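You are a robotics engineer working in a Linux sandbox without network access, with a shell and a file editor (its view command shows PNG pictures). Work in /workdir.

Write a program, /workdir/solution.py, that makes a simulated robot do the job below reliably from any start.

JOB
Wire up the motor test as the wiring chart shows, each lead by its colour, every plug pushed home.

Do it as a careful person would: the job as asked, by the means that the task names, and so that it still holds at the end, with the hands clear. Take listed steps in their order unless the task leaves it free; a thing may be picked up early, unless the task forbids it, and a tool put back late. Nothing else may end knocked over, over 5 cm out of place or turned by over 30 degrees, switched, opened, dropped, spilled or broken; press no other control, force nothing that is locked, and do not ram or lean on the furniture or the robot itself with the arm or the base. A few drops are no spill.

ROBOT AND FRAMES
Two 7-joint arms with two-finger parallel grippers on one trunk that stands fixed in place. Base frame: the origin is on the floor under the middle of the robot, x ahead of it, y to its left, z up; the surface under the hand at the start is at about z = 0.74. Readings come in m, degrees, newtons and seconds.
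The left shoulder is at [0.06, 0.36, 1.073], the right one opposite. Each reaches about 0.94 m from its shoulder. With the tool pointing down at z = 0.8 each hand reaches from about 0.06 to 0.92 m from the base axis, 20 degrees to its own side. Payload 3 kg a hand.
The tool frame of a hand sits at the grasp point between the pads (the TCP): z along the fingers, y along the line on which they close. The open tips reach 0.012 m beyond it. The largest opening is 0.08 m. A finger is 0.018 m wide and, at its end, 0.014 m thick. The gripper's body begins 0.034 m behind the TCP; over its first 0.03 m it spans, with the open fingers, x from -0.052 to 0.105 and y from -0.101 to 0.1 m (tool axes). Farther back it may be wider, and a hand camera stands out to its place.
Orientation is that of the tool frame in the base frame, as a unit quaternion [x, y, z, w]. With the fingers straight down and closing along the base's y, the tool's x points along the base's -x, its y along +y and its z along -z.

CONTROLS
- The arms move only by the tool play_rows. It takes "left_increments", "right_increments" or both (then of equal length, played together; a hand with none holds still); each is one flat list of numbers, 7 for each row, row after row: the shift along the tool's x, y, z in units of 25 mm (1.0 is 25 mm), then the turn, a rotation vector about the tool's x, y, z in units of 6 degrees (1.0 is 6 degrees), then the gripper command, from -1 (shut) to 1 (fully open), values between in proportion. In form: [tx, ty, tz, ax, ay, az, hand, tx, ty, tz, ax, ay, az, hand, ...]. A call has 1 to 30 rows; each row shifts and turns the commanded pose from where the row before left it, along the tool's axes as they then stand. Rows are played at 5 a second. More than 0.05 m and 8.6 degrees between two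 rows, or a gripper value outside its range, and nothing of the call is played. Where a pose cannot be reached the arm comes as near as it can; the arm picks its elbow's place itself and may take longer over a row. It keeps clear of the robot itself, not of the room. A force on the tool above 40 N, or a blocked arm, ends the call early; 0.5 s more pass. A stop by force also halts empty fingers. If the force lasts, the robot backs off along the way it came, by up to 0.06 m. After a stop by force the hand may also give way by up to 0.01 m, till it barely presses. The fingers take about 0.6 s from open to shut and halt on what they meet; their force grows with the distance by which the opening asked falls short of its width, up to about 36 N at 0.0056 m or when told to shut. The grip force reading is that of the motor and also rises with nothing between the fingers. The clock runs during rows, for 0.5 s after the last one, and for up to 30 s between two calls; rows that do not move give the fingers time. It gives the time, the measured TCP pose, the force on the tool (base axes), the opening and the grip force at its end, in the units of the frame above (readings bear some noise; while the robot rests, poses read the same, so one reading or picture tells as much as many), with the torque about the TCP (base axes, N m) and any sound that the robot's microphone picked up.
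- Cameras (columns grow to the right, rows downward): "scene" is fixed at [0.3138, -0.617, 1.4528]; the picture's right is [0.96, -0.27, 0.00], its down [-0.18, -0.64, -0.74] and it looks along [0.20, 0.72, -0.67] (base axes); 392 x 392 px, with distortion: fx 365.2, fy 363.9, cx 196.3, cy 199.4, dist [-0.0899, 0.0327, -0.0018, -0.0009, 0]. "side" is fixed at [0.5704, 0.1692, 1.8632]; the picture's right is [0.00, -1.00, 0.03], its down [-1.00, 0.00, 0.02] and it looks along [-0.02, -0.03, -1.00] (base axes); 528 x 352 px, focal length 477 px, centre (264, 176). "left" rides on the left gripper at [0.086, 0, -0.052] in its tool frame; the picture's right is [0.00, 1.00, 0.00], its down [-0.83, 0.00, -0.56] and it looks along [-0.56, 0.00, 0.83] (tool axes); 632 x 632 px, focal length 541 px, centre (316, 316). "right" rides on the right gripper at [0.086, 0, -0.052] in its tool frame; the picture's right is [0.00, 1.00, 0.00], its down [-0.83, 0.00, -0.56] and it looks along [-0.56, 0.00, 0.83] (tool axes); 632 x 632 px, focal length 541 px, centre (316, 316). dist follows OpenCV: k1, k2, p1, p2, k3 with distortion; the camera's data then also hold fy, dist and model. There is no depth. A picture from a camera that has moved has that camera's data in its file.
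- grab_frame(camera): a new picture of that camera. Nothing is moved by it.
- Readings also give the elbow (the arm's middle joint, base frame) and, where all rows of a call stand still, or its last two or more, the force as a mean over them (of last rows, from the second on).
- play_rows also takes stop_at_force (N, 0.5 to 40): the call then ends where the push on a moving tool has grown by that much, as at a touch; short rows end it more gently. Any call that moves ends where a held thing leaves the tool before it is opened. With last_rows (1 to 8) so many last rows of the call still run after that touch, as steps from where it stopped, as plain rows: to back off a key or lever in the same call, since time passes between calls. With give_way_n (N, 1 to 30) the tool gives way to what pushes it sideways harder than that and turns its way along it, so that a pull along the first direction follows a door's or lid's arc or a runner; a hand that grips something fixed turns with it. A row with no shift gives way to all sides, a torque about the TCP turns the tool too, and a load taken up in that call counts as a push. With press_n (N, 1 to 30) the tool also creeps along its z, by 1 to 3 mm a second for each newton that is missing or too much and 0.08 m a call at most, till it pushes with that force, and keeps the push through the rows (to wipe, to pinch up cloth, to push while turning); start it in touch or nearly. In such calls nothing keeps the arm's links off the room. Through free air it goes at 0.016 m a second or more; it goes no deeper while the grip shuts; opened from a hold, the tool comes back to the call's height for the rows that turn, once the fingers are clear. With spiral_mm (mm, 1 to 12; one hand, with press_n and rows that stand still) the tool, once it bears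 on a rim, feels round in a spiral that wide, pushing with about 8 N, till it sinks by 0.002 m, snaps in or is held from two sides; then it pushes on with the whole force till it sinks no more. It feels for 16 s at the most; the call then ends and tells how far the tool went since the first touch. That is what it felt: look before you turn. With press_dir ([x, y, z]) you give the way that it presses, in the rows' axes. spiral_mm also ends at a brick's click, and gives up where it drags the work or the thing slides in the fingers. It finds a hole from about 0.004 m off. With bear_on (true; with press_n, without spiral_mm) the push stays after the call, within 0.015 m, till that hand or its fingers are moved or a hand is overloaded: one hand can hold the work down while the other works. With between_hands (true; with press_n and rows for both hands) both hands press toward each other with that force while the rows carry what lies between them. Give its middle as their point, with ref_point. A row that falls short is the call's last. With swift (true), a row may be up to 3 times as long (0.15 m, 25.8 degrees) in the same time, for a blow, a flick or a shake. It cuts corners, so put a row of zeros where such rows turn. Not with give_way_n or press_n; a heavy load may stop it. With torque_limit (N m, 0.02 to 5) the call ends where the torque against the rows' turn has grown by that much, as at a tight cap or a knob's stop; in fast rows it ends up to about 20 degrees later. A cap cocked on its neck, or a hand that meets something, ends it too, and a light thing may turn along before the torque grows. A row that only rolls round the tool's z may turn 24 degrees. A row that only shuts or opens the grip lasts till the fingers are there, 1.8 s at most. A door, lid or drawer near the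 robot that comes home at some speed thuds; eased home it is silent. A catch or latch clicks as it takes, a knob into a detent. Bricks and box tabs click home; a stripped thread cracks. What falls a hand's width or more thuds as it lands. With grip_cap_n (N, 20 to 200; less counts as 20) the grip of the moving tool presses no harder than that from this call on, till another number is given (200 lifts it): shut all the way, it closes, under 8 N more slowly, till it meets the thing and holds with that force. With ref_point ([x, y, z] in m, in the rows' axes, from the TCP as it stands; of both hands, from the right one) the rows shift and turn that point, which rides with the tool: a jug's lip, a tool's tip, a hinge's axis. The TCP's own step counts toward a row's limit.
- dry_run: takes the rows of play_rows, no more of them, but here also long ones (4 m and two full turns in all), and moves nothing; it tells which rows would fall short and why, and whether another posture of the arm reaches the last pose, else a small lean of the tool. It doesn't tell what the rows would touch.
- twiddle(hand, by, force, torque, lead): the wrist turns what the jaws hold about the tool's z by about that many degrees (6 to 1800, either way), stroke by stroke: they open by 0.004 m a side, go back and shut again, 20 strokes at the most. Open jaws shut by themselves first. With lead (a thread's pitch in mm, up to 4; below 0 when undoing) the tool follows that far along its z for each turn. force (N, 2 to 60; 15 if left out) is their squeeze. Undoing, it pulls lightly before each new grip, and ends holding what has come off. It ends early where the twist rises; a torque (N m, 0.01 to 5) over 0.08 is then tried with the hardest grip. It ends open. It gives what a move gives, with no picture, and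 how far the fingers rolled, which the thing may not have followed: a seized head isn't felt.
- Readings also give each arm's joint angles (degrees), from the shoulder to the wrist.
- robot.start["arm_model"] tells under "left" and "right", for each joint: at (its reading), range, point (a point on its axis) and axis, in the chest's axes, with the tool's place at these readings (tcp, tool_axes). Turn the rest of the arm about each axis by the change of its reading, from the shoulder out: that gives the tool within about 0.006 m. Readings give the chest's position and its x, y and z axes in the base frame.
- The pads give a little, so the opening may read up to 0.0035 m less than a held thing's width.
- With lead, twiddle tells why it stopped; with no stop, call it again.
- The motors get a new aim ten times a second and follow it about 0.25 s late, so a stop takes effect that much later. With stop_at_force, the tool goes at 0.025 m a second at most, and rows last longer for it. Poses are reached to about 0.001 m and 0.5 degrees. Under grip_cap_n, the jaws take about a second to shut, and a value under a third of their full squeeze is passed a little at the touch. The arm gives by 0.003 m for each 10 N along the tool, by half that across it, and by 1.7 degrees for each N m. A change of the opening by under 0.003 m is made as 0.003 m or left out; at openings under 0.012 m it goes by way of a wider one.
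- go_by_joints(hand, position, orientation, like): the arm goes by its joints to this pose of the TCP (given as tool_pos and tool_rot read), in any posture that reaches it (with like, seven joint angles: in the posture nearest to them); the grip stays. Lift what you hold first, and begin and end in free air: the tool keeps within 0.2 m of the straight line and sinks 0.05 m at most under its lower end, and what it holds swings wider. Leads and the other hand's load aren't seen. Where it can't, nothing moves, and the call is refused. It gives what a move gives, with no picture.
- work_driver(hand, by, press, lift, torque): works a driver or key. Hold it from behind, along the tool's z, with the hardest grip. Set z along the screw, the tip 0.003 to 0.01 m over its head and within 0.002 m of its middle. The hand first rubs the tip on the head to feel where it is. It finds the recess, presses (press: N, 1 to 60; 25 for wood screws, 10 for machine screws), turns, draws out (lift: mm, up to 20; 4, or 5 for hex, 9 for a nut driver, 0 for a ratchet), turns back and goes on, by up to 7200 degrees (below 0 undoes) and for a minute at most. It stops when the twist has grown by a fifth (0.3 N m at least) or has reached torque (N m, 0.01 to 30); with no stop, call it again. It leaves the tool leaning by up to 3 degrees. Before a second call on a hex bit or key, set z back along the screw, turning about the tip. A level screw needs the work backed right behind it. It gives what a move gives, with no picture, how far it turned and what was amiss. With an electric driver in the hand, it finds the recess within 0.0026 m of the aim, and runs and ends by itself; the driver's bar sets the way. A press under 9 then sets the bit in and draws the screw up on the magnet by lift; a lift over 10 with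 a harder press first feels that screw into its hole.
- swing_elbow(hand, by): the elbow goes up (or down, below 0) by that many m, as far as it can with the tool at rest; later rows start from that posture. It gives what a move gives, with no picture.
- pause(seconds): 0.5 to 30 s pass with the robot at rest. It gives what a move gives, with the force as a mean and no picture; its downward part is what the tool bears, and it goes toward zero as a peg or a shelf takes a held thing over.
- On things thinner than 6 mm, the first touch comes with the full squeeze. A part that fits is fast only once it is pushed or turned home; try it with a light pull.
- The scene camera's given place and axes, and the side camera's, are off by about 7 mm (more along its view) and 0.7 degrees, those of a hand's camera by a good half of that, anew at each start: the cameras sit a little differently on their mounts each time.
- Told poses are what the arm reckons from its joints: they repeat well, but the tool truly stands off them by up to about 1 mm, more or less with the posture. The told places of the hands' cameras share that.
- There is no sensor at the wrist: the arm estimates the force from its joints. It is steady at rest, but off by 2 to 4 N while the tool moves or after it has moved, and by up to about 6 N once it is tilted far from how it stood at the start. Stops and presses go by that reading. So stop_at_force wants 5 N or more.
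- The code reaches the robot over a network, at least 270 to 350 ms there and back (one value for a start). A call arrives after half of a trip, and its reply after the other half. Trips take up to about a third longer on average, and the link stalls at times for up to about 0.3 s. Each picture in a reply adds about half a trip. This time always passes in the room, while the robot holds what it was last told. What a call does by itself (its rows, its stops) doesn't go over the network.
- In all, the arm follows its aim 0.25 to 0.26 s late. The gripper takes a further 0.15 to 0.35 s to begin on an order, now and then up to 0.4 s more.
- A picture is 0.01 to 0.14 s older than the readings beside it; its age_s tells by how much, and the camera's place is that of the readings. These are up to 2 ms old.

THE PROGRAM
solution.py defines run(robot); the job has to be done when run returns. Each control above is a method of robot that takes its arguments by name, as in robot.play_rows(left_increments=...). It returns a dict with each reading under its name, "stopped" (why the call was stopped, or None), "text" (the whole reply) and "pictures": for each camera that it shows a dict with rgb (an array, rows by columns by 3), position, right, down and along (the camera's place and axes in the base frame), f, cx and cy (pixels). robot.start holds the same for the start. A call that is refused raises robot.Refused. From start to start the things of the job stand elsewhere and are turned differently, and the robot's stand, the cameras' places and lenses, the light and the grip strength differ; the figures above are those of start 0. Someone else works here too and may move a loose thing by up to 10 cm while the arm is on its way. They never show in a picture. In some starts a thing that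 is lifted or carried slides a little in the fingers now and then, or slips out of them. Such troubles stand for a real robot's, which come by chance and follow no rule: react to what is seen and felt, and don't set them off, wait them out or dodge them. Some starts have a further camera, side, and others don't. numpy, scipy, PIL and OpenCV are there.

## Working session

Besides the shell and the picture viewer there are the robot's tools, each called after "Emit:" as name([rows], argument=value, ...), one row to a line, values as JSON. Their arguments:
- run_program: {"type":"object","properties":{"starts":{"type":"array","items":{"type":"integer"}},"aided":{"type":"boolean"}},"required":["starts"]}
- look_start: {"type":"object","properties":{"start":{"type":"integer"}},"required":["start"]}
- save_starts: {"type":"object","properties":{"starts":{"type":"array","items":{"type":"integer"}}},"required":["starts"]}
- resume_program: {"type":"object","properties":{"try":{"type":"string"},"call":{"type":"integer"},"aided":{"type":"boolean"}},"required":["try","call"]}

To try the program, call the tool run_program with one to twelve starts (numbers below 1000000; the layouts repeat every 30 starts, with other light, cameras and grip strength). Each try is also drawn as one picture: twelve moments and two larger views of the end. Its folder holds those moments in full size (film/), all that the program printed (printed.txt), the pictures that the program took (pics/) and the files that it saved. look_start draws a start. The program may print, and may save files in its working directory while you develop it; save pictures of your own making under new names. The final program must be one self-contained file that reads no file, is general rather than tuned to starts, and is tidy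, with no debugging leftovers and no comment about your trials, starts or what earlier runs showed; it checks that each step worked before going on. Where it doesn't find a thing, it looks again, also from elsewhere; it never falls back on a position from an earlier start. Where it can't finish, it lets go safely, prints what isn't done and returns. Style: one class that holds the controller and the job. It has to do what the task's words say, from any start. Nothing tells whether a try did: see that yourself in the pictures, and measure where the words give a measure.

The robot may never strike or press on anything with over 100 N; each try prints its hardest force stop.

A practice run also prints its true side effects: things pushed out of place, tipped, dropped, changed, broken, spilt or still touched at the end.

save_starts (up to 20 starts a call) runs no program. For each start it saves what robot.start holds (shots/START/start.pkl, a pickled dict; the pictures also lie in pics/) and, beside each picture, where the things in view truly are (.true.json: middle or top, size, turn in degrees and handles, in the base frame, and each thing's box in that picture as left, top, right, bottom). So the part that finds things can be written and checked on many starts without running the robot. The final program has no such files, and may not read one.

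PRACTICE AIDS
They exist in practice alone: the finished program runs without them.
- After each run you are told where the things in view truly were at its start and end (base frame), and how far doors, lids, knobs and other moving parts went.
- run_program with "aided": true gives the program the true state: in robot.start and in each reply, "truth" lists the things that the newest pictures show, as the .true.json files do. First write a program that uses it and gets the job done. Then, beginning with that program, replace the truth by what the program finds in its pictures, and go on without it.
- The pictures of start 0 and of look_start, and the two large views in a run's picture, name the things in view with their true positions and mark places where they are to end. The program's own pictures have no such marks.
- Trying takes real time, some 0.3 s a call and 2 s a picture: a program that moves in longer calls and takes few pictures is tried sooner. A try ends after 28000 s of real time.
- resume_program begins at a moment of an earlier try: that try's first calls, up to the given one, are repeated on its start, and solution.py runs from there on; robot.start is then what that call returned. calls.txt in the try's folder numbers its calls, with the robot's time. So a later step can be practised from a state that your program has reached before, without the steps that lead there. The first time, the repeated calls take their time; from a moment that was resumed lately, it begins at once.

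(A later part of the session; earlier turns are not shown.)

```bash
cd /workdir && cat src/d_job.py src/z_dev.py build.py
```

```text
    # ------------------------------------------------------------------ survey

    def photograph(self, plan):
        """Sends hands to viewpoints and takes a picture with each."""
        self.move({hand: self.aloft(hand, target) for hand, target in plan.items()})
        return [self.snapshot(hand) for hand in plan]

    def survey(self):
        shots = []
        for x, ys, tilt in ((0.62, (0.47, -0.36), 22), (0.68, (0.24, -0.1), 22), (0.53, (0.2, -0.14), 3)):
            shots += self.photograph({hand: self.viewpoint(np.array([x, y, LYING]), 0.5, tilt=tilt)
                                      for hand, y in zip(SIDE, ys)})
        self.cameras = {hand: self.calibrate([s for s in shots if s.hand == hand]) for hand in SIDE}
        self.overview = [self.develop(shot) for shot in shots]
        for x, y in ((0.6, 0.17), (0.74, 0.3), (0.55, 0.33)):
            if self.find_boxes(self.overview):
                break
            self.overview += map(self.develop, self.photograph(
                {hand: self.viewpoint(np.array([x, y - 0.34 * (hand == "right"), LYING]), 0.46, tilt=12)
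                 for hand in SIDE}))
        else:
            raise Setback("the boxes were not found")
        self.map_table()
        foot = np.mean([self.socket(name) for name in BACK_ROW], 0) + [0.2, 0, 0.07]
        for hand, shift, distance in (("left", 0, 0.52), ("right", 0, 0.52), ("left", 0.06, 0.46),
                                      ("right", -0.06, 0.58)):
            target = self.viewpoint(foot + [0, shift, 0], distance, -12 * SIDE[hand], -12)
            self.move({hand: [target], OTHER[hand]: self.parking(OTHER[hand])})
            self.chart = self.read_chart(self.look(hand), foot)
            note(self.chart)  #D
            if self.chart:
                return
        raise Setback("the wiring chart could not be read")

    def map_table(self):
        """Notes where the overview shows clutter or no table, and where each lead lies."""
        floor = lattice(np.arange(0.16, 0.92, 0.002), np.arange(-0.62, 0.72, 0.002), TABLE)
        bare, seen = np.zeros(floor.shape[:2], bool), np.zeros(floor.shape[:2], bool)
        cables = {colour: np.zeros(floor.shape[:2], bool) for colour in LEADS}
        for view in self.overview:
            where = pixels(view, floor)
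            shown = sample(view.free * self.off_boxes(view), where) > 0.99
            tones = sample(view.tones, where)
            shares = {colour: sample(self.share(view, colour), where) > 0.3 for colour in LEADS}
            wooden = (np.linalg.norm(tones[..., :2] - WOOD, axis=2) < 0.045) & (tones[..., 2] > -0.5)
            odd = cv2.morphologyEx((shown & ~wooden).astype("u1"), cv2.MORPH_OPEN, np.ones((9, 9))) > 0
            bare |= shown & ~odd
            seen |= shown
            for colour, share in shares.items():
                cables[colour] |= shown & share & ~odd
        self.clutter = floor[::3, ::3][(seen & ~bare)[::3, ::3]]
        self.cables = {colour: floor[lies & bare] for colour, lies in cables.items()}

    # ------------------------------------------------------------------ room for the hands

    def solids(self):
        """The boxes and the seated plugs as (origin, yaw, area, top)."""
        for name, box in self.boxes.items():
            for top, area in [(BOXES[name]["top"], BOXES[name]["body"])] + BOXES[name]["humps"]:
                yield box.place, box.yaw, area, top
        for name in self.home:
            place = self.socket(name)
            yield place, 0, (-0.007, 0.007, -0.007, 0.007), place[2] + 0.042

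    def gap(self, points):
        """Distance from each point to the nearest solid, sideways or down."""
        least = np.full(points.shape[:-1], 1.0)
        for origin, yaw, (x0, x1, y0, y1), top in self.solids():
            x, y, _ = np.moveaxis((points - origin) @ turned(yaw), -1, 0)
            beside = np.hypot(np.maximum(np.maximum(x0 - x, x - x1), 0), np.maximum(np.maximum(y0 - y, y - y1), 0))
            least = np.minimum(least, np.where(beside > 0, np.maximum(beside, points[..., 2] - top),
                                               points[..., 2] - top))
        return least

    @staticmethod
    def hand_points(place, attitude, opening):
        """Points on the underside of a hand: fingers first, then palm, bracket and camera."""
        fingers = [(x, side * (opening / 2 + y), z) for x in (-0.009, 0.009) for side in (-1, 1)
                   for y, z in ((0, 0.012), (0.013, 0.011), (0.018, -0.008), (0.026, -0.025))]
        palm = [(x, y, z) for y in np.linspace(-0.1, 0.1, 21)
                for x, z in ((-0.012, -0.034), (0.012, -0.034), (-0.024, -0.05), (0.024, -0.05))]
        rest = [(x, y, z) for y in (-0.016, 0, 0.016) for x, z in (
            (-0.052, -0.046), (-0.03, -0.046), (0.09, -0.048), (0.072, -0.06), (0.106, -0.072))]
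        return place + np.array(fingers + palm + rest) @ tool_axes(attitude).T

    @staticmethod
    def nearest(points, others):
        """Distance from each point to the nearest of the others, as seen from above."""
        return cKDTree(others[:, :2]).query(points[..., :2])[0] if len(others) else np.ones(points.shape[:-1])

    def plugging_yaw(self, hand, name, anchor):
        """The yaw in which a hand has most room at a socket, with its back to the cable's other end."""
        place = self.socket(name) + UP * PROUD
        low, high = self.yaw_range(hand, place)

        def cost(yaw):
            room = self.gap(self.hand_points(place, (yaw, 0, 0), 0.024)[16:]).min()
            return (40 * max(0.008 - room, 0) / 0.004 + 0.3 * abs(SIDE[hand] * yaw - 45)
                    + 0.2 * abs(wrap(yaw - bearing(anchor - place))))

        return min(SIDE[hand] * np.arange(max(low, -110), high, 5), key=cost)

    def turning_place(self, hand, wish):
        return np.array([np.clip(wish[0], 0.44, 0.55), SIDE[hand] * np.clip(SIDE[hand] * wish[1], -0.15, 0.3),
                         TURNING_HEIGHT])

    def free_spot(self, hand, colour, anchor, sockets, radius=0.32):
        """Open table within the cable's reach of the anchor, from where a hand can serve a socket."""
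        spots = lattice(np.arange(0.3, 0.76, 0.02), np.arange(-0.42, 0.48, 0.02), LYING).reshape(-1, 3)
        lying = [points for other, points in self.cables.items() if other != colour]
        room = np.minimum(self.gap(spots * [1, 1, 0]), self.nearest(spots, self.clutter) + 0.04)
        apart = self.nearest(spots, np.concatenate(lying + [np.zeros((0, 3))]))
        takers = [h for h in SIDE if any(self.reaches(h, self.socket(name)) for name in sockets)]

        def cost(k):
            spot = spots[k]
            served = any(self.reaches(h, spot + [dx, 0, 0], bearing(anchor - spot) + dyaw) for h in takers
                         for dx, dyaw in [(-0.03, 0)])
            turning = self.turning_place(hand, spot + 0.17 * heading(bearing(anchor - spot)))
            return (100 * max(0.12 - room[k], 0) + 200 * max(0.07 - room[k], 0) + 60 * max(0.06 - apart[k], 0)
                    + 200 * max(span(spot, anchor) - radius, 0) + 5 * abs(span(spot, anchor) - 0.24)
                    + 200 * max(span(spot, turning) - 0.23, 0) + 20 * (not served)
                    + 200 * max(abs(span(spot, self.shoulder(hand)) - 0.49) - 0.15, 0))

        best = min(range(len(spots)), key=cost)
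        note("spot", spots[best], "cost %.1f room %.3f apart %.3f anchor %.3f" % (cost(best), room[best], apart[best], span(spots[best], anchor)))  #D
        return spots[best]

    # ------------------------------------------------------------------ picking up

    def open_sockets(self, colour):
        return [name for name in self.chart[colour] if name not in self.home]

    def anchor(self, colour):
        """Where the other end of a lead is: in its socket, or where it was laid."""
        seated = [name for name in self.chart[colour] if name in self.home]
        return self.socket(seated[0]) if seated else self.laid.get(colour)

    def sight_plugs(self, views, colour):
        """The loose plugs of a colour that the views show, each once."""
        plugs = []
        for view in views:
            for plug in self.find_plugs(view, colour):
                plug.view = view
                plugs.append(plug)
        kept = []
        for plug in sorted(plugs, key=lambda p: -p.score):
            if (plug.score > 0.4 and any(self.reaches(hand, plug.front) for hand in SIDE)
                    and all(span(self.middle(plug), self.middle(other)) > 0.02 for other in kept)):
                kept.append(plug)
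        return kept[:len(self.open_sockets(colour))]

    @staticmethod
    def middle(plug):
        return plug.front - plug.axis * BARREL / 2

    def hindrance(self, plug, slide):
        """How much of other leads lies on a plug, or bulks beside it, where the pads would take it."""
        view, frame = plug.view, turned(bearing(plug.axis))
        xs = np.linspace(-0.01, 0.01, 15) + slide
        others = np.max([self.share(view, colour) for colour in LEADS if colour != plug.colour], 0)

        def seen(image, ys, lift):
            return sample(image, pixels(view, self.middle(plug) + lattice(xs, ys, lift) @ frame.T))

        across = seen(others, np.linspace(-0.004, 0.004, 7), 0.004).mean()
        anything = np.maximum(others, self.share(view, plug.colour))
        beside = max(seen(anything, side * np.linspace(0.009, 0.024, 11), 0).mean() for side in (-1, 1))
        return 60 * max(across - 0.02, 0) + 3 * beside + 30 * max(beside - 0.3, 0)

    def grasps(self, plug, hands=SIDE):
        """Ways to take a plug, each with a cost; a flipped grasp only serves to lay it elsewhere."""
        sockets, ways = self.open_sockets(plug.colour), []
        for slide in (0, -0.004):
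            hindrance = self.hindrance(plug, slide) - 200 * slide
            for hand, flip, skew, roll in product(hands, (0, 180), (0, -12, 12, -24, 24), (0, -3, 3, -6, 6)):
                attitude = np.array([self.wrist_yaw(hand, bearing(-plug.axis) + flip + skew), roll, 0])
                place = self.middle(plug) + plug.axis * slide - tool_axes(attitude)[:, 2] * BITE
                if not self.reaches(hand, place, attitude[0]):
                    continue
                opening = 0.02 + 0.0004 * abs(skew)
                points = self.hand_points(place, attitude, opening)
                gaps = self.gap(points)
                room = min(gaps[:16].min() - 0.001, gaps[16:].min())
                if room < -0.001:
                    continue
                direct = not flip and any(self.reaches(hand, self.socket(name)) for name in sockets)
                cost = (hindrance + abs(skew) / 12 + abs(roll) / 4 + 1500 * max(0.004 - room, 0) + 8 * (not direct)
                        + 5 * (1 - plug.score) + 2 * span(place, self.shoulder(hand))
                        + min(0.3 * (self.nearest(points, self.clutter) < 0.008).sum(), 5)
                        + sum(6 for miss in self.misses if span(miss.place, place) < 0.012)
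                        + sum(6 for miss in self.misses if span(miss.place, place) < 0.012
                              and np.abs(miss.attitude - attitude).max() < 10))
                ways.append(Thing(hand=hand, plug=plug, place=place, attitude=attitude, opening=opening,
                                  direct=direct, cost=cost))
        return ways

    def best_grasp(self, plugs, hands=SIDE):
        return min((way for plug in plugs for way in self.grasps(plug, hands)), key=lambda way: way.cost, default=None)

    def search(self, colour):
        """Looks over the table, first where the lead is expected, till a plug can be taken."""
        expected = self.laid.get(colour)
        spots = [(0.45, 0.22), (0.45, -0.12), (0.66, 0.42), (0.66, -0.32), (0.7, 0.05), (0.4, 0.5), (0.4, -0.4)]
        if expected is not None:
            spots = [expected[:2] + [0.04, 0]] + sorted(spots, key=lambda spot: span(spot, expected))
        for spot in spots:
            hand = "left" if spot[1] > 0.04 else "right"
            self.move({hand: self.aloft(hand, self.viewpoint(np.array([*spot, LYING]), 0.42, tilt=15)),
                       OTHER[hand]: self.parking(OTHER[hand])})
            grasp = self.best_grasp(self.sight_plugs([self.look(hand)], colour))
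            if grasp:
                return grasp
        raise Setback(f"no {colour} plug could be found and taken")

    def pick(self, colour):
        """Takes a loose plug of this colour and gives the grasp."""
        grasp = self.best_grasp(self.loose.pop(colour, [])) or self.search(colour)
        for _ in range(5):
            hand = grasp.hand
            hover = goal(grasp.place + UP * 0.1, (grasp.attitude[0], 0, 0), grasp.opening)
            self.must_move({hand: self.aloft(hand, hover), OTHER[hand]: self.parking(OTHER[hand])})
            grasp = self.best_grasp(self.sight_plugs([self.look(hand)], colour))
            if grasp is None:
                grasp = self.search(colour)
            elif (grasp.hand == hand and span(grasp.place, hover.place) < 0.05
                  and abs(grasp.attitude[0] - hover.attitude[0]) < 50):
                break
        else:
            raise Setback(f"the {colour} plug did not stay in sight")
        note("grasp", colour, hand, grasp.place, grasp.attitude.round(), "cost %.1f score %.2f" % (grasp.cost, grasp.plug.score), self.middle(grasp.plug), round(bearing(grasp.plug.axis)), "TRUE", true_plugs(colour))  #D
        crowded = self.nearest(grasp.place, self.clutter) < 0.13
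        self.must_move({hand: [goal(grasp.place + UP * (0.07 if crowded else 0.016), grasp.attitude, grasp.opening)]})
        down = self.move({hand: [goal(grasp.place, grasp.attitude, step=0.005)]}, stop_at_force=9)
        if not down or self.place(hand)[2] > grasp.place[2] + 0.002:
            self.misses.append(grasp)
            raise Setback(f"the hand met something on its way to the {colour} plug")
        width = self.set_fingers(hand, 0)
        if not 0.008 < width < 0.0128:
            self.misses.append(grasp)
            self.set_fingers(hand, grasp.opening)
            raise Setback(f"the fingers did not close on the {colour} plug alone")
        axes, way = self.axes(hand), np.sign(grasp.plug.axis @ self.axes(hand)[:, 0])
        middle = (self.middle(grasp.plug) - self.place(hand)) @ axes * [1, 0, 1]
        self.held[hand] = Thing(colour=colour, axis=np.array([way, 0, 0]), front=middle + [way * BARREL / 2, 0, 0])
        return grasp

    def carry(self, hand, goals, others=None):
        """Moves a held plug and makes sure that it came along."""
        arrived = self.move({hand: goals, **(others or {})})
        if self.width(hand) < 0.007:
            raise Setback(f"the {self.held.pop(hand).colour} plug slipped out of the fingers")
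        if not arrived:
            raise Setback("an arm did not get where it was sent")

    def lay_out(self, grasp, socket, later):
        """Peels a lead off the table and lands its free plug on open table near the first socket."""
< truncated lines 258-287 >
...e({hand: self.aloft(hand, goal([*spot[:2], TABLE + depth + 0.03], attitude), 0.92),
                   OTHER[hand]: self.parking(OTHER[hand])})
        self.move({hand: [goal([*spot[:2], TABLE + depth + 0.002], attitude, step=0.005)]}, stop_at_force=9)
        self.set_fingers(hand, 0.03)
        del self.held[hand]
        self.laid[held.colour] = spot

    # ------------------------------------------------------------------ turning a plug in the hand

    def held_plug(self, hand):
        held, axes = self.held[hand], self.axes(hand)
        return Thing(colour=held.colour, front=self.place(hand) + axes @ held.front, axis=axes @ held.axis)

    def sight_held(self, view, plug, leeway):
        """Fits a plug that lies between a hand's fingers; tries other slants where it has slid."""
        side = view.tool_axes[:, 1]
        frame = np.column_stack([plug.axis, side, np.cross(plug.axis, side)])
        fits = []
        for slant, slide in product((0, -14, 14, -28, 28), (0, -0.006, 0.006)):
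            axis = Rotation.from_rotvec(side * slant, degrees=True).apply(plug.axis)
            guess = Thing(colour=plug.colour, axis=axis, front=self.middle(plug) + axis * (BARREL / 2 + slide))
            fit = self.fit_plug([view], guess, frame, leeway)
            fit.score = 0.4 * fit.sides + 0.6 * fit.face - 0.004 * abs(slant) - 12 * abs(slide)
            fits.append(fit)
            if fit.score > 0.75:
                break
        best = max(fits, key=lambda fit: fit.score)
        note("held", len(fits), "score %.2f sides %.2f face %.2f" % (best.score, best.sides, best.face), "front", ((best.front - view.tool) @ view.tool_axes * 1000).round(1), "slant %.1f" % np.degrees(np.arctan2(*(best.axis @ view.tool_axes)[::2])), "TRUE", [((np.array(c) - view.tool) @ view.tool_axes * 1000).round(1).tolist() + [y, t] for c, y, t in true_plugs(plug.colour) if span(c, view.tool) < 0.05 and abs(c[2] - view.tool[2]) < 0.04])  #D
        return best if best.score > 0.35 else plug

    def note_held(self, hand, plug):
        axes = self.axes(hand)
        self.held[hand] = Thing(colour=plug.colour, front=(plug.front - self.place(hand)) @ axes,
                                axis=unit(plug.axis @ axes * [1, 0, 1]))

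    def turn_plug(self, hand, where):
        """Has the other hand hold the pin while this one takes the barrel from behind."""
        helper, yaw, held = OTHER[hand], 90 * SIDE[hand], self.held[hand]
        attitude = (yaw, 0, 125 - np.degrees(np.arctan2(held.axis[0], held.axis[2])))

        def at_pin(plug, back):
            tilt = bearing([-plug.axis[2], plug.axis[1] * -SIDE[hand]]) % 360 - 200
            axes = tool_axes((yaw, 0, tilt))
            return goal(plug.front + plug.axis * 0.004 - axes[:, 2] * (0.012 + back), (yaw, 0, tilt), 0.026,
                        0.045 if back else 0.02)

        wanted = Thing(front=where, axis=tool_axes((yaw, 0, 125))[:, 2])
        rise = [goal([*self.place(hand)[:2], 0.9], self.attitude(hand), step=0.03)] * int(self.place(hand)[2] < 0.88)
        self.carry(hand, rise + [goal(where - tool_axes(attitude) @ held.front, attitude, step=0.03)],
                   {helper: self.aloft(helper, at_pin(wanted, 0.2), 1.0)})
        plug = self.sight_held(self.look(hand), self.held_plug(hand), (3, 1, 1.5, 4, 1))
        self.note_held(hand, plug)
        self.must_move({helper: [at_pin(plug, 0.03), at_pin(plug, 0)]})
        if not 0.0012 < self.set_fingers(helper, 0) < 0.0045:
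            self.set_fingers(helper, 0.026)
            self.move({helper: [at_pin(plug, 0.08)]})
            raise Setback(f"the pin of the {plug.colour} plug was missed")
        try:
            self.set_fingers(hand, 0.03)
            for again in (True, True, False):
                tilt = bearing([-plug.axis[2], plug.axis[1] * -SIDE[hand]]) % 360
                self.must_move({hand: [goal(plug.front - plug.axis * PROUD, (yaw, 0, tilt))]})
                if not again:
                    break
                plug = self.sight_held(self.look(hand), plug, (2, 1.5, 1.5, 4, 2))
                self.note_held(hand, plug)
                held = self.held[hand]
                if np.abs(held.front - [0, 0, PROUD]).max() < 0.002 and abs(held.axis[0]) < 0.04:
                    break
            self.note_held(hand, plug)
        finally:
            width = self.set_fingers(hand, 0)
            self.set_fingers(helper, 0.026)
            self.move({helper: [at_pin(plug, 0.06)]})
        if not 0.009 < width < 0.0128:
            raise Setback(f"the {plug.colour} plug was not taken over")

    # ------------------------------------------------------------------ plugging in

    def over(self, hand, hole, height, yaw, step=0.045):
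        """The goal in which the held plug stands upright with its tip this high over the hole."""
        held = self.held[hand]
        attitude = (yaw, 0, -np.degrees(np.arctan2(held.axis[0], held.axis[2])))
        return goal(hole + UP * height - tool_axes(attitude) @ (held.front + held.axis * PIN), attitude, step=step)

    def aim(self, hand, name, hole, reach):
        """Sights the held plug and the socket in one picture; gives the hole and the view."""
        view = self.look(hand)
        self.note_held(hand, self.sight_held(view, self.held_plug(hand), (1.2, 1, 1, 2, 1)))
        found, clearness = self.find_ring(view, hole, reach)
        note("ring", name, ((found - hole) * 1000).round(1), "%.2f" % clearness)  #D
        return (found if clearness > 0.05 else None), view

    def insert(self, hand, name):
        colour, helper = self.held[hand].colour, OTHER[hand]
        anchor = self.anchor(colour)
        yaw, hole = self.plugging_yaw(hand, name, anchor), self.socket(name)
        near = self.over(hand, hole, 0.06, yaw, 0.03)
        front = goal(near.place + [-0.03, 0, 0.04 + max(0.8 - hole[2], 0)], near.attitude)
        self.carry(hand, [front, near], {helper: self.parking(helper)})
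        hole, view = self.aim(hand, name, hole, 0.012)
        if hole is None:
            self.lost_box = True
            raise Setback(f"the socket {name} was not where it had been")
        self.carry(hand, [self.over(hand, hole, 0.012, yaw, 0.02)])
        closer, view = self.aim(hand, name, hole, 0.004)
        hole = hole if closer is None else closer
        self.boxes[name.split()[0]].place += hole - self.socket(name)
        surface = self.enter(hand, hole, yaw, view)
        if surface is None:
            raise Setback(f"the {colour} plug did not find the socket {name}")
        self.press(hand, surface)
        self.home[name] = colour
        del self.held[hand]
        self.set_fingers(hand, 0.024)
        self.move({hand: [goal(self.place(hand) + UP * 0.03, self.attitude(hand), step=0.015),
                          goal([*self.place(hand)[:2], 0.97], self.attitude(hand))]})

    def tip(self, hand):
        plug = self.held_plug(hand)
        return plug.front + plug.axis * PIN

    def enter(self, hand, hole, yaw, view):
        """Feels the pin into the hole with light pecks; gives the height at which it meets the box.

        The picture tells the tip's place only along a slanting line of sight, so the height of a
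        touch beside the hole also tells how far beside it was.
        """
        sight = self.tip(hand) - view.place
        slant = sight * [1, 1, 0] / -sight[2]
        ahead = unit(slant)
        aside = np.cross(UP, ahead)
        touch = None
        for forth, side in ((0, 0), (0, 0), (1.3, 0), (-1.3, 0), (0, 1.4), (0, -1.4), (2.6, 0), (-2.6, 0),
                            (1.3, 1.4), (-1.3, -1.4), (1.3, -1.4), (-1.3, 1.4)):
            early = 0 if touch is None else touch
            aim = hole + (forth * ahead + side * aside) / 1000 - slant * early + UP * early
            self.carry(hand, [self.over(hand, aim, 0.003, yaw, 0.005)])
            if span(self.tip(hand), aim) > 0.0005:
                self.carry(hand, [self.over(hand, aim, 0.003, yaw, 0.005)])
            start = self.tip(hand)
            down = (aim - UP * 0.0055 - start) @ self.axes(hand)
            ran = self.play({hand: [self.row(hand, down / 3)] * 3}, 1)
            depth = hole[2] - self.tip(hand)[2]
            note("peck", (forth, side), "start", ((start - aim) * 1000).round(1), "end", ((self.tip(hand) - aim) * 1000).round(1), "depth %.1f" % (depth * 1000), "F", self.force(hand))  #D
            if ran and depth + early > 0.0023:
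                return hole[2] + early
            touch = -depth if touch is None else max(touch, -depth)
            if ran:
                self.play({hand: [self.row(hand, -down)]})
            if touch > 0.005:
                break
        return None

    def press(self, hand, surface):
        """Pushes the entered plug home, then takes the load off."""
        way = [float(v) for v in -UP @ self.axes(hand)]
        snapped = False
        for push in (26, 30, 30):
            self.play({hand: [self.row(hand)] * 8}, press_n=push, press_dir=way)
            snapped = "snap" in str(self.state.get("heard"))
            note("press", push, snapped, "depth %.1f" % ((surface - self.tip(hand)[2]) * 1000), self.tip(hand), "F", self.force(hand), "w", self.width(hand))  #D
            if snapped:
                break
        self.play({hand: [self.row(hand)] * 4}, press_n=5, press_dir=way)
        note("relax", "depth %.1f" % ((surface - self.tip(hand)[2]) * 1000), "F", self.force(hand))  #D
        if not snapped:
            raise Setback("a plug did not snap home")

    # ------------------------------------------------------------------ the job

    def wire(self, colour):
        """Brings one loose plug of this colour into a socket, or to where the other hand can."""
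        sockets = self.open_sockets(colour)
        grasp = self.pick(colour)
        hand = grasp.hand
        name = min(sockets, key=lambda n: (not self.reaches(hand, self.socket(n)),
                                           n in BACK_ROW, span(self.socket(n), self.shoulder(hand))))
        if len(sockets) == 2:
            where = self.lay_out(grasp, self.socket(name), [n for n in sockets if n != name or not grasp.direct])
        else:
            where = self.turning_place(hand, self.anchor(colour) + [-0.15, -0.04 * SIDE[hand], 0])
        if grasp.direct:
            self.turn_plug(hand, where)
            self.insert(hand, name)
        else:
            self.put_down(hand)

    def recover(self):
        """Lays down what is held and lifts the hands."""
        for hand in SIDE:
            if hand in self.held and self.width(hand) < 0.007:
                del self.held[hand]
            if self.place(hand)[2] < 0.9:
                self.move({hand: [goal([*self.place(hand)[:2], 0.92], self.attitude(hand), step=0.02)]})
        for hand in list(self.held):
            self.put_down(hand)

    def work(self):
        self.survey()
        self.loose = {colour: self.sight_plugs(self.overview, colour) for colour in LEADS}
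        order = sorted(LEADS, key=lambda colour: (sum(name in BACK_ROW for name in self.chart[colour]),
                                                  span(*map(self.socket, self.chart[colour]))))
        order = order[:2]  #D
        for colour in order:
            for _ in range(5):
                if not self.open_sockets(colour):
                    break
                try:
                    note("=====", colour, self.open_sockets(colour))  #D
                    self.wire(colour)
                except Setback as setback:
                    note("SETBACK", setback)  #D
                    self.recover()
        self.move({hand: self.parking(hand) for hand in SIDE})
        print("not plugged:", [name for colour in LEADS for name in self.open_sockets(colour)])


import os, pickle, time, builtins  #D
np.set_printoptions(precision=4, suppress=True, linewidth=250)  #D
_LOG = open("log.txt", "a") if "/runs/" in os.getcwd() else None  #D
_TAPE = [None]  #D
def note(*a):  #D
    t = _TAPE[0]  #D
    s = " ".join(str(x) for x in a).replace("array", "").replace("np.float64", "").replace("np.float32", "")  #D
    builtins.print(("%3d %4.0f " % (t.n, t.clock) if t else "") + s, file=_LOG, flush=True)  #D
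class Tape:  #D
    def __init__(s, robot, replay=None, upto=0):  #D
        s.r, s.n, s.clock, s.upto, s.truth = robot, 0, 0, upto, None  #D
        s.Refused = robot.Refused if robot else KeyError  #D
        s.old = []  #D
        if replay:  #D
            f = open(replay + "/tape.pkl", "rb")  #D
            try:  #D
                while len(s.old) <= upto: s.old.append(pickle.load(f))  #D
            except EOFError: pass  #D
        s.out = open("tape.pkl", "wb") if robot else None  #D
        s.start = s.keep("start", {}, None if replay else robot.start)  #D
        _TAPE[0] = s  #D
    def keep(s, name, kw, reply):  #D
        if reply is None:  #D
            name0, kw, packed = s.old[s.n]  #D
            assert name0 == name, (s.n, name0, name)  #D
            reply = packed if isinstance(packed, str) else dict(packed, pictures={k: dict(p, rgb=cv2.imdecode(p["rgb"], 1)) for k, p in packed.get("pictures", {}).items()})  #D
        else:  #D
            packed = reply if isinstance(reply, str) else dict(reply, pictures={k: dict(p, rgb=cv2.imencode(".png", p["rgb"])[1]) for k, p in (reply.get("pictures") or {}).items()})  #D
        if s.out: pickle.dump((name, kw, packed), s.out); s.out.flush()  #D
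        if isinstance(reply, str): raise s.Refused(reply)  #D
        s.clock = reply.get("clock", s.clock) or s.clock; s.truth = reply.get("truth", s.truth)  #D
        return reply  #D
    def __getattr__(s, name):  #D
        def call(**kw):  #D
            s.n += 1  #D
            if s.n <= s.upto and s.n < len(s.old): return s.keep(name, kw, None)  #D
            if s.r is None: raise SystemExit("end of tape")  #D
            try: reply = getattr(s.r, name)(**kw)  #D
            except s.Refused as e: reply = str(e)  #D
            return s.keep(name, kw, reply)  #D
        return call  #D
def true_plugs(colour):  #D
    t = _TAPE[0]  #D
    return [(x["centre"], x["yaw"] - 90, x["tilt"]) for x in (t and t.truth or []) if x["name"] == colour + " plug"]  #D
import sys,glob,re
mode=sys.argv[1] if len(sys.argv)>1 else 'dev'
src=''.join(open(f).read() for f in sorted(glob.glob('/workdir/src/*.py')))
if mode=='final':
    src=''.join(l for l in src.splitlines(True) if not l.rstrip().endswith('#D')).rstrip()+'\n'
else:
    rep='%r, %d'%('/workdir/runs/'+sys.argv[2],int(sys.argv[3])) if len(sys.argv)>3 else 'None'
    src+='\ndef run(robot):\n    try: Wiring(Tape(robot, %s)).%s()\n    except Exception:\n        import traceback; note(traceback.format_exc()); raise\n'%(rep,'survey' if mode=='survey' else 'work')
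open('/workdir/dev/sol.py','w').write(src)
if mode!='lib': open('/workdir/solution.py','w').write(src)
compile(src,'s','exec'); print(len(src.splitlines()),'lines')
```

```bash
cd /workdir && sed -n 254,292p src/d_job.py; grep -v '   move\|box \|dots\|chart\|{.bla' runs/014_start3/log.txt | cut -c1-200
```

```text
            raise Setback("an arm did not get where it was sent")

    def lay_out(self, grasp, socket, later):
        """Peels a lead off the table and lands its free plug on open table near the first socket."""
        hand, colour, start = grasp.hand, grasp.plug.colour, grasp.place
        spot = self.free_spot(hand, colour, socket, later)
        shoulder = self.shoulder(hand)

        def above(point, height):
            yaw = bearing(point - shoulder)
            reach = np.clip(span(point, shoulder) - 0.05, 0.28, 0.66 - 0.9 * max(height - 1.24, 0))
            return goal([*(shoulder + heading(yaw) * reach)[:2], height], (yaw, 0, 0), step=0.035)

        self.carry(hand, [goal(start + UP * 0.03, grasp.attitude, step=0.015),
                          goal(start + UP * 0.22 - grasp.plug.axis * 0.04, (grasp.attitude[0], 0, 0), step=0.03),
                          above(start, TABLE + HANG + 0.11), above(spot, TABLE + HANG + 0.11),
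                          above(spot, TABLE + HANG + 0.01)])
        self.cables.pop(colour, None)
        self.laid[colour] = spot
        self.loose[colour] = []
        self.robot.grab_frame(camera="scene"); note("hang", self.place(hand), "TRUE", true_plugs(colour))  #D
        return self.turning_place(hand, spot + 0.17 * heading(bearing(socket - spot)))

    def put_down(self, hand):
        """Lays the held plug on open table and lets it go."""
        held = self.held[hand]
        anchor = self.anchor(held.colour)
        anchor = self.place(hand) if anchor is None else anchor
        spot = self.free_spot(hand, held.colour, anchor, self.open_sockets(held.colour))
        low, high = self.yaw_range(hand, spot)
        yaw = self.wrist_yaw(hand, bearing(anchor - spot) + 180 * (held.axis[0] < -0.5))
        attitude = (SIDE[hand] * np.clip(SIDE[hand] * yaw, low, high), 0, 0)
        depth = max(0.012, (held.front + held.axis * PIN)[2], held.front[2] + RADIUS)
        self.move({hand: self.aloft(hand, goal([*spot[:2], TABLE + depth + 0.03], attitude), 0.92),
                   OTHER[hand]: self.parking(OTHER[hand])})
        self.move({hand: [goal([*spot[:2], TABLE + depth + 0.002], attitude, step=0.005)]}, stop_at_force=9)
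        self.set_fingers(hand, 0.03)
        del self.held[hand]
        self.laid[held.colour] = spot
  9   10 calibrate left [ 3.4  -0.38  4.21 -0.18] 0.41 [0.98 0.99 1.03] [145.5 115.   75. ]
  9   10 calibrate right [-2.66 -0.   -3.14 -0.05] 0.4 [1.03 0.99 0.98] [120. 100.  68.]
 11   22 ===== green ['stand D', 'voltmeter POS']
 13   33 grasp green left [0.4942 0.2323 0.755 ] [-19.   0.   0.] cost 1.3 score 0.92 [0.4942 0.2323 0.7458] 161 TRUE [([0.491, 0.234, 0.746], -199.0, 90), ([0.477, 0.195, 0.746], -199.0, 90)]
 16   39    fingers left 0 0.0103 40.1
 16   39 spot [0.3   0.02  0.746] cost 0.0 room 0.204 apart 0.273 anchor 0.240
 19   47 hang [0.2698 0.0611 1.2194] TRUE [([0.267, 0.064, 1.211], -234.0, 90), ([0.319, 0.029, 0.765], -44.0, 6)]
 21   52 held 1 score 0.83 sides 0.57 face 1.00 front [14.2  0.9  9.6] slant 90.1 TRUE [[4.3, -0.3, 8.7, -91.0, 125]]
 23   57    fingers right 0 0.0023 39.7
 24   58    fingers left 0.03 0.0304 0.0
 26   62 held 1 score 0.97 sides 0.93 face 1.00 front [ 0.5  0.7 20.9] slant -3.6 TRUE [[1.4, -0.1, 10.7, -90.0, 125]]
 28   64 held 1 score 0.97 sides 0.93 face 1.00 front [ 0.1 -0.5 21.3] slant -2.4 TRUE [[0.6, -0.7, 11.1, -90.0, 125]]
 30   67    fingers left 0 0.011 39.9
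 31   69    fingers right 0.026 0.0262 0.0
 34   75 held 1 score 0.87 sides 0.68 face 1.00 front [-1.4  0.2 21.6] slant 0.8 TRUE [[-0.6, -0.2, 10.1, -135.0, 7]]
 34   75 ring stand D [-1.5  3.   0. ] 0.32
 36   77 held 1 score 0.90 sides 0.74 face 1.00 front [-2.1  0.4 22.9] slant 2.1 TRUE [[-1.4, -0.1, 10.3, -135.0, 6]]
 36   77 ring stand D [-1.1 -0.2  0. ] 0.30
 38   81 peck (0, 0) start [-0.1  0.2  2.6] end [ 0.3 -0.1 -2.6] depth 2.6 F [-2.8  1.9  6.4]
 39   83 press 26 False depth 2.6 [ 0.5236 -0.0597  0.7704] F [-7.3  6.8 26.9] w 0.011
 40   86 press 30 False depth 2.7 [ 0.5238 -0.0599  0.7703] F [-7.8  7.5 29. ] w 0.011
 41   88 press 30 False depth 2.7 [ 0.5241 -0.0602  0.7703] F [-8.   7.6 29.1] w 0.011
 42   90 relax depth 2.6 F [-0.5 -0.1  3.9]
 42   90 SETBACK a plug did not snap home
 43   92 spot [0.4   0.24  0.746] cost 0.0 room 0.134 apart 0.078 anchor 0.242
 46  101    fingers left 0.03 0.03 0.0
 46  101 ===== green ['stand D', 'voltmeter POS']
 50  112 grasp green left [0.374 0.243 0.755] [-135.    0.    0.] cost 2.4 score 0.65 [0.374  0.243  0.7458] 45 TRUE [([0.377, 0.246, 0.746], 44.0, 90), ([0.329, 0.027, 0.746], -162.0, 90)]
 53  117    fingers left 0 0.0103 40.2
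 53  117 spot [0.36  0.12  0.746] cost 0.0 room 0.144 apart 0.164 anchor 0.242
 56  125 hang [0.3189 0.1525 1.2206] TRUE [([0.316, 0.155, 1.212], -232.0, 91), ([0.36, 0.177, 0.768], -60.0, 8)]
 58  130 held 1 score 0.79 sides 0.46 face 1.00 front [13.2  0.5  9.6] slant 90.4 TRUE [[3.2, -0.4, 8.5, -176.0, 126]]
 60  134    fingers right 0 0.0023 40.0
 61  136    fingers left 0.03 0.0304 0.1
 63  139 held 1 score 1.00 sides 1.00 face 1.00 front [-0.8  2.  22.2] slant -2.9 TRUE [[0.8, 1.2, 11.5, -176.0, 126]]
 65  141 held 1 score 0.94 sides 0.86 face 1.00 front [ 0.8  0.5 20.7] slant -3.2 TRUE [[1.8, -0.2, 10.0, -176.0, 126]]
 67  144    fingers left 0 0.011 40.4
 68  146    fingers right 0.026 0.0262 0.0
 71  152 held 1 score 0.89 sides 0.71 face 1.00 front [-2.7  0.6 21.9] slant 0.1 TRUE [[-1.7, -0.0, 8.9, -48.0, 7]]
 71  152 ring stand D [ 0.9 -0.1  0. ] 0.32
 73  154 held 1 score 0.97 sides 0.93 face 1.00 front [-4.1  0.5 23. ] slant -0.0 TRUE [[-1.8, -0.4, 9.2, -48.0, 6]]
 73  154 ring stand D [-0.5 -0.1  0. ] 0.30
 76  159 peck (0, 0) start [-0.6  0.3  2.5] end [ 0.1 -0.8 -3.7] depth 3.7 F [-2.   1.7  3.9]
 77  161 press 26 False depth 4.4 [ 0.5242 -0.0609  0.7686] F [-6.8  7.4 25.5] w 0.011
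 78  164 press 30 False depth 4.5 [ 0.5245 -0.0611  0.7685] F [-7.   7.9 31. ] w 0.011
 79  166 press 30 False depth 4.6 [ 0.5248 -0.0613  0.7684] F [-6.8  7.6 30.7] w 0.011
 80  168 relax depth 4.3 F [-0.7  1.   4.6]
 80  168 SETBACK a plug did not snap home
 81  170 spot [ 0.36  -0.12   0.746] cost 0.0 room 0.139 apart 0.170 anchor 0.240
 84  176    fingers left 0.03 0.03 0.0
 84  176 ===== green ['stand D', 'voltmeter POS']
 88  186 grasp green right [ 0.3472 -0.1298  0.755 ] [-57.   0.   0.] cost 2.4 score 0.66 [ 0.3472 -0.1298  0.7458] 123 TRUE [([0.345, -0.127, 0.746], -57.0, 90), ([0.366, 0.163, 0.746], -68.0, 90)]
 91  191    fingers right 0 0.0103 39.7
 91  191 spot [ 0.32  -0.06   0.746] cost 0.0 room 0.179 apart 0.226 anchor 0.237
 93  197 hang [ 0.2859 -0.0974  1.2204] TRUE [([0.285, -0.099, 1.211], 49.0, 90), ([0.317, -0.023, 0.77], -4.0, 3)]
 95  203 held 1 score 0.81 sides 0.52 face 1.00 front [10.6  0.3  9.5] slant 90.2 TRUE [[1.8, -0.2, 8.1, -53.0, 125]]
 97  207    fingers left 0 0.0023 39.8
 98  209    fingers right 0.03 0.0304 0.0
100  212 held 1 score 0.99 sides 0.96 face 1.00 front [-0.6  0.2 23.3] slant -1.2 TRUE [[0.3, -0.2, 11.4, -53.0, 125]]
102  214 held 1 score 0.97 sides 0.93 face 1.00 front [ 0.5  0.1 21.1] slant -0.3 TRUE [[2.0, -0.3, 9.8, -53.0, 125]]
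103  216    fingers right 0 0.011 40.5
104  218    fingers left 0.026 0.0262 0.1
107  224 held 1 score 0.83 sides 0.57 face 1.00 front [-0.2  0.2 21.5] slant 0.8 TRUE [[1.5, -0.7, 10.2, -97.0, 2]]
107  224 ring voltmeter POS [3.4 1.4 0. ] 0.31
109  226 held 1 score 0.87 sides 0.68 face 1.00 front [-0.1 -0.2 21.5] slant 2.1 TRUE [[1.5, -0.6, 10.5, -97.0, 1]]
109  226 ring voltmeter POS [ 0.4 -0.4  0. ] 0.31
111  229 peck (0, 0) start [-0.4  0.1  2.2] end [ 0.5 -0.1 -2.7] depth 2.7 F [-0.1 -3.2  7.6]
112  232 press 26 True depth 15.3 [ 0.5205 -0.1944  0.7757] F [-4.9 -6.6 27.3] w 0.011
113  233 relax depth 15.3 F [ 2.1 -3.1  4.9]
114  235    fingers right 0.024 0.0239 0.0
115  237 ===== green ['stand D']
119  242 grasp green right [ 0.2945 -0.0987  0.755 ] [-25.   0.   0.] cost 1.7 score 0.81 [ 0.2945 -0.0987  0.7458] 155 TRUE [([0.519, -0.193, 0.801], -97.0, 0), ([0.292, -0.098, 0.746], -206.0, 90)]
122  248    fingers right 0 0.0106 40.0
124  252 held 1 score 0.84 sides 0.61 face 1.00 front [10.9 -0.6  9.3] slant 91.8 TRUE [[1.8, -1.1, 8.2, -2.0, 127]]
126  256    fingers left 0 0.0023 40.2
127  258    fingers right 0.03 0.0304 0.1
129  261 held 1 score 1.00 sides 1.00 face 1.00 front [-0.6 -1.5 23.2] slant -1.2 TRUE [[1.3, -1.5, 12.2, -2.0, 127]]
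131  263 held 1 score 1.00 sides 1.00 face 1.00 front [-0.3  0.4 21.1] slant -0.9 TRUE [[1.4, 0.2, 9.9, -2.0, 127]]
132  265    fingers right 0 0.011 40.4
133  267    fingers left 0.026 0.0262 0.1
136  274 held 1 score 0.90 sides 0.75 face 1.00 front [-1.   0.1 21. ] slant -0.1 TRUE [[1.1, 0.2, 10.2, -69.0, 3]]
136  274 ring stand D [1.1 0.1 0. ] 0.34
138  276 held 1 score 0.90 sides 0.75 face 1.00 front [-1.   0.  21.5] slant 0.6 TRUE [[0.7, -0.4, 9.9, -69.0, 1]]
138  276 ring stand D [-0.2  0.5  0. ] 0.27
141  281 peck (0, 0) start [ 0.2 -0.   2.6] end [-0.6  0.7 -1.3] depth 1.3 F [-0.6 -3.1  8.7]
145  286 peck (0, 0) start [ 0.7 -0.1  3.5] end [ 1.2 -0.1 -4.3] depth 5.6 F [ 2.4 -2.6  6. ]
146  288 press 26 True depth 14.6 [ 0.5266 -0.0584  0.7571] F [-3.  -7.1 25.8] w 0.011
147  290 relax depth 14.6 F [ 1.4 -2.3  5.5]
148  292    fingers right 0.024 0.0239 0.1
149  295 ===== purple ['stand C', 'voltmeter NEG']
151  298 grasp purple right [ 0.6086 -0.3465  0.7551] [-2.  0.  0.] cost 1.4 score 0.94 [ 0.6086 -0.3465  0.7459] 178 TRUE []
154  304    fingers right 0 0.0106 40.5
154  304 spot [0.36  0.04  0.746] cost 0.0 room 0.143 apart 0.227 anchor 0.242
157  313 hang [ 0.3265 -0.001   1.219 ] TRUE []
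159  318 held 1 score 0.78 sides 0.71 face 0.83 front [12.1  0.1  8.6] slant 89.9 TRUE []
161  322    fingers left 0 0.0023 40.2
162  324    fingers right 0.03 0.0296 0.0
164  327 held 1 score 1.00 sides 1.00 face 1.00 front [-1.1  0.1 22.5] slant -1.3 TRUE []
165  329    fingers right 0 0.011 39.7
166  331    fingers left 0.026 0.0262 0.0
169  337 held 7 score 0.77 sides 0.74 face 0.89 front [-2.3  0.6 24.4] slant 7.6 TRUE []
169  337 ring voltmeter NEG [-1.9  0.4  0. ] 0.23
171  340 held 1 score 0.90 sides 0.75 face 1.00 front [-1.7 -0.  23.9] slant 7.9 TRUE []
171  340 ring voltmeter NEG [ 0.2 -0.5  0. ] 0.22
174  344 peck (0, 0) start [0.5 0.3 2.8] end [ 0.3 -0.  -5. ] depth 5.0 F [ 0.1 -2.   2.7]
175  347 press 26 False depth 8.6 [ 0.523  -0.1378  0.7824] F [ 0.5 -5.9 24.2] w 0.011
176  349 press 30 False depth 8.8 [ 0.5231 -0.1377  0.7822] F [-2.  -8.2 30. ] w 0.011
177  352 press 30 False depth 8.8 [ 0.5231 -0.1376  0.7822] F [-1.8 -8.2 29.9] w 0.011
178  353 relax depth 8.8 F [ 5.1 -2.1  5.1]
178  353 SETBACK a plug did not snap home
179  355 spot [ 0.36  -0.2    0.746] cost 0.0 room 0.135 apart 0.107 anchor 0.240
181  362 STOP stopped in row 2 (right hand): the force on the tool changed by as much as was asked; the commanded pose now lies on the row's line, as far along as the tool got
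182  364    fingers right 0.03 0.03 0.1
182  364 ===== purple ['stand C', 'voltmeter NEG']
186  373 grasp purple left [ 0.3553 -0.0062  0.7551] [-77.   0.   0.] cost 1.3 score 0.93 [ 0.3553 -0.0062  0.7459] 103 TRUE []
189  379    fingers left 0 0.0106 40.0
189  379 spot [0.3   0.06  0.746] cost 0.0 room 0.204 apart 0.249 anchor 0.241
191  385 hang [0.2692 0.0986 1.2196] TRUE []
193  390 held 1 score 0.76 sides 0.54 face 0.92 front [14.4  0.7  8.9] slant 90.8 TRUE []
195  395    fingers right 0 0.0023 40.0
196  396    fingers left 0.03 0.0296 0.1
198  400 held 1 score 1.00 sides 1.00 face 1.00 front [-1.9  1.2 20.7] slant -4.4 TRUE []
200  401 held 1 score 0.97 sides 0.93 face 1.00 front [ 1.1 -0.9 21.1] slant -0.1 TRUE []
201  404    fingers left 0 0.011 40.1
202  405    fingers right 0.026 0.0262 0.1
205  411 held 1 score 0.88 sides 0.70 face 1.00 front [ 0.7  0.3 21.1] slant 1.5 TRUE []
205  411 ring stand C [ 1.4 -0.5  0. ] 0.19
207  413 held 1 score 0.83 sides 0.66 face 0.94 front [ 0.6  0.4 22.6] slant 2.5 TRUE []
207  413 ring stand C [-0.5  0.   0. ] 0.24
209  417 peck (0, 0) start [ 0.5 -0.1  2.7] end [ 0.2 -0.7 -3. ] depth 3.0 F [-2.   1.9  9.8]
210  419 press 26 False depth 3.1 [0.5312 0.1298 0.7699] F [-6.8  4.3 25.3] w 0.011
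211  422 press 30 False depth 3.2 [0.5314 0.1296 0.7698] F [-8.   5.  30.4] w 0.011
212  424 press 30 False depth 3.3 [0.5315 0.1296 0.7697] F [-7.8  5.  30.2] w 0.011
213  426 relax depth 3.1 F [-0.9  1.5  5.1]
213  426 SETBACK a plug did not snap home
214  428 spot [0.4   0.28  0.746] cost 0.0 room 0.163 apart 0.091 anchor 0.242
217  438    fingers left 0.03 0.03 0.0
217  438 ===== purple ['stand C', 'voltmeter NEG']
221  448 grasp purple left [0.3938 0.2803 0.7551] [-164.    0.    0.] cost 2.1 score 0.72 [0.3938 0.2803 0.7459] 16 TRUE []
224  454    fingers left 0 0.0106 40.2
224  454 spot [0.3   0.06  0.746] cost 0.0 room 0.205 apart 0.249 anchor 0.241
227  463 hang [0.2676 0.099  1.2211] TRUE []
229  469 held 1 score 0.77 sides 0.43 face 1.00 front [14.2  1.   9. ] slant 90.3 TRUE []
231  473    fingers right 0 0.0023 39.9
232  474    fingers left 0.03 0.0296 0.0
234  478 held 1 score 0.94 sides 0.86 face 1.00 front [-1.1  0.2 21.9] slant -5.2 TRUE []
236  479 held 1 score 0.96 sides 0.89 face 1.00 front [-1.4 -0.4 21.8] slant -0.7 TRUE []
237  482    fingers left 0 0.011 39.8
238  484    fingers right 0.026 0.0262 0.0
241  490 held 1 score 0.94 sides 0.84 face 1.00 front [-1.3  0.5 21.9] slant 0.8 TRUE []
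241  490 ring stand C [0.1 0.  0. ] 0.20
243  492 held 1 score 0.95 sides 0.89 face 1.00 front [-1.6  0.4 22.4] slant 1.9 TRUE []
243  492 ring stand C [-0.1  0.   0. ] 0.26
246  497 peck (0, 0) start [-0.2 -0.5  3.3] end [-0.5  1.2 -2.7] depth 2.7 F [-4.7  3.6  9.2]
247  499 press 26 False depth 2.8 [0.5308 0.1314 0.7702] F [-7.4  4.6 24.1] w 0.011
248  502 press 30 False depth 2.8 [0.5311 0.1314 0.7702] F [-8.9  5.3 31.8] w 0.011
249  504 press 30 False depth 2.8 [0.5312 0.1315 0.7702] F [-8.9  5.4 32. ] w 0.011
250  506 relax depth 2.8 F [-2.4  1.7  3.6]
250  506 SETBACK a plug did not snap home
251  508 spot [0.4   0.28  0.746] cost 0.0 room 0.163 apart 0.091 anchor 0.242
254  518    fingers left 0.03 0.03 0.1
254  518 ===== purple ['stand C', 'voltmeter NEG']
258  528 grasp purple left [0.3417 0.1579 0.755 ] [-80.   0.   0.] cost 2.0 score 0.73 [0.3417 0.1579 0.7458] 100 TRUE []
261  533    fingers left 0 0.0103 39.9
261  533 spot [0.3   0.06  0.746] cost 0.0 room 0.205 apart 0.249 anchor 0.241
263  539 hang [0.2687 0.0984 1.2202] TRUE []
265  545 held 1 score 0.77 sides 0.43 face 1.00 front [14.1  0.5  9.9] slant 90.0 TRUE []
267  549    fingers right 0 0.0023 40.0
268  552    fingers left 0.03 0.0296 0.1
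270  555 held 1 score 1.00 sides 1.00 face 1.00 front [-0.3  2.1 21.5] slant -1.6 TRUE []
272  556 held 1 score 0.91 sides 0.79 face 1.00 front [ 0.6 -0.8 21.2] slant -3.5 TRUE []
274  560    fingers left 0 0.011 39.7
275  562    fingers right 0.026 0.0262 0.0
278  567 held 1 score 0.80 sides 0.93 face 0.72 front [-2.7  0.3 22.1] slant -2.2 TRUE []
278  567 ring stand C [ 0.2 -0.3  0. ] 0.14
280  570 held 1 score 0.97 sides 0.93 face 1.00 front [-3.4  0.5 22.6] slant -1.7 TRUE []
280  570 ring stand C [-0.8  0.4  0. ] 0.25
283  574 peck (0, 0) start [ 0.6 -0.2  2.8] end [-0.5 -0.1 -3.3] depth 3.3 F [-1.8  1.1  3.2]
284  576 press 26 False depth 4.0 [0.5306 0.1302 0.769 ] F [-8.8  5.4 26.6] w 0.0114
285  579 press 30 False depth 4.1 [0.5311 0.13   0.7689] F [-8.3  5.2 30.4] w 0.0114
286  581 press 30 False depth 4.2 [0.5313 0.1299 0.7688] F [-8.8  5.5 30.6] w 0.0114
287  583 relax depth 3.8 F [-0.2  2.   4.9]
287  583 SETBACK a plug did not snap home
288  585 spot [0.4   0.28  0.746] cost 0.0 room 0.163 apart 0.091 anchor 0.242
291  595    fingers left 0.03 0.03 0.0
291  595 ===== purple ['stand C', 'voltmeter NEG']
295  606 grasp purple left [0.3884 0.2316 0.755 ] [-129.    0.    0.] cost 1.8 score 0.79 [0.3884 0.2316 0.7458] 51 TRUE []
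298  611    fingers left 0 0.0106 39.8
298  611 spot [0.3   0.06  0.746] cost 0.0 room 0.204 apart 0.249 anchor 0.241
300  618 hang [0.2683 0.1004 1.2217] TRUE []
302  623 held 1 score 0.80 sides 0.50 face 1.00 front [13.6  0.5 10.3] slant 89.3 TRUE []
304  627    fingers right 0 0.0023 40.2
305  629    fingers left 0.03 0.0296 0.1
307  632 held 1 score 0.99 sides 0.96 face 1.00 front [-0.1 -0.2 21.3] slant -4.0 TRUE []
309  634 held 1 score 0.96 sides 0.89 face 1.00 front [ 0.6 -0.4 20.8] slant -2.2 TRUE []
310  636    fingers left 0 0.011 40.4
311  638    fingers right 0.026 0.0262 0.1
314  643 held 1 score 0.90 sides 0.75 face 1.00 front [ 0.7  0.6 21.4] slant 0.4 TRUE []
314  643 ring stand C [ 0.8 -0.3  0. ] 0.23
316  645 held 1 score 0.88 sides 0.70 face 1.00 front [ 0.8  0.3 21.5] slant 2.3 TRUE []
316  645 ring stand C [-0.6  0.   0. ] 0.28
319  650 peck (0, 0) start [-0.4 -0.2  2.4] end [-0.5 -0.2 -1.6] depth 1.6 F [-3.3  1.8  8.4]
323  655 peck (0, 0) start [0.  0.7 3.1] end [-0.3  0.4 -3.6] depth 5.2 F [-2.5  1.4  2.8]
324  657 press 26 True depth 13.8 [0.5311 0.1315 0.7576] F [-9.6  2.9 27. ] w 0.011
325  659 relax depth 13.8 F [-2.6 -0.9  6. ]
326  661    fingers left 0.024 0.0243 0.0
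```

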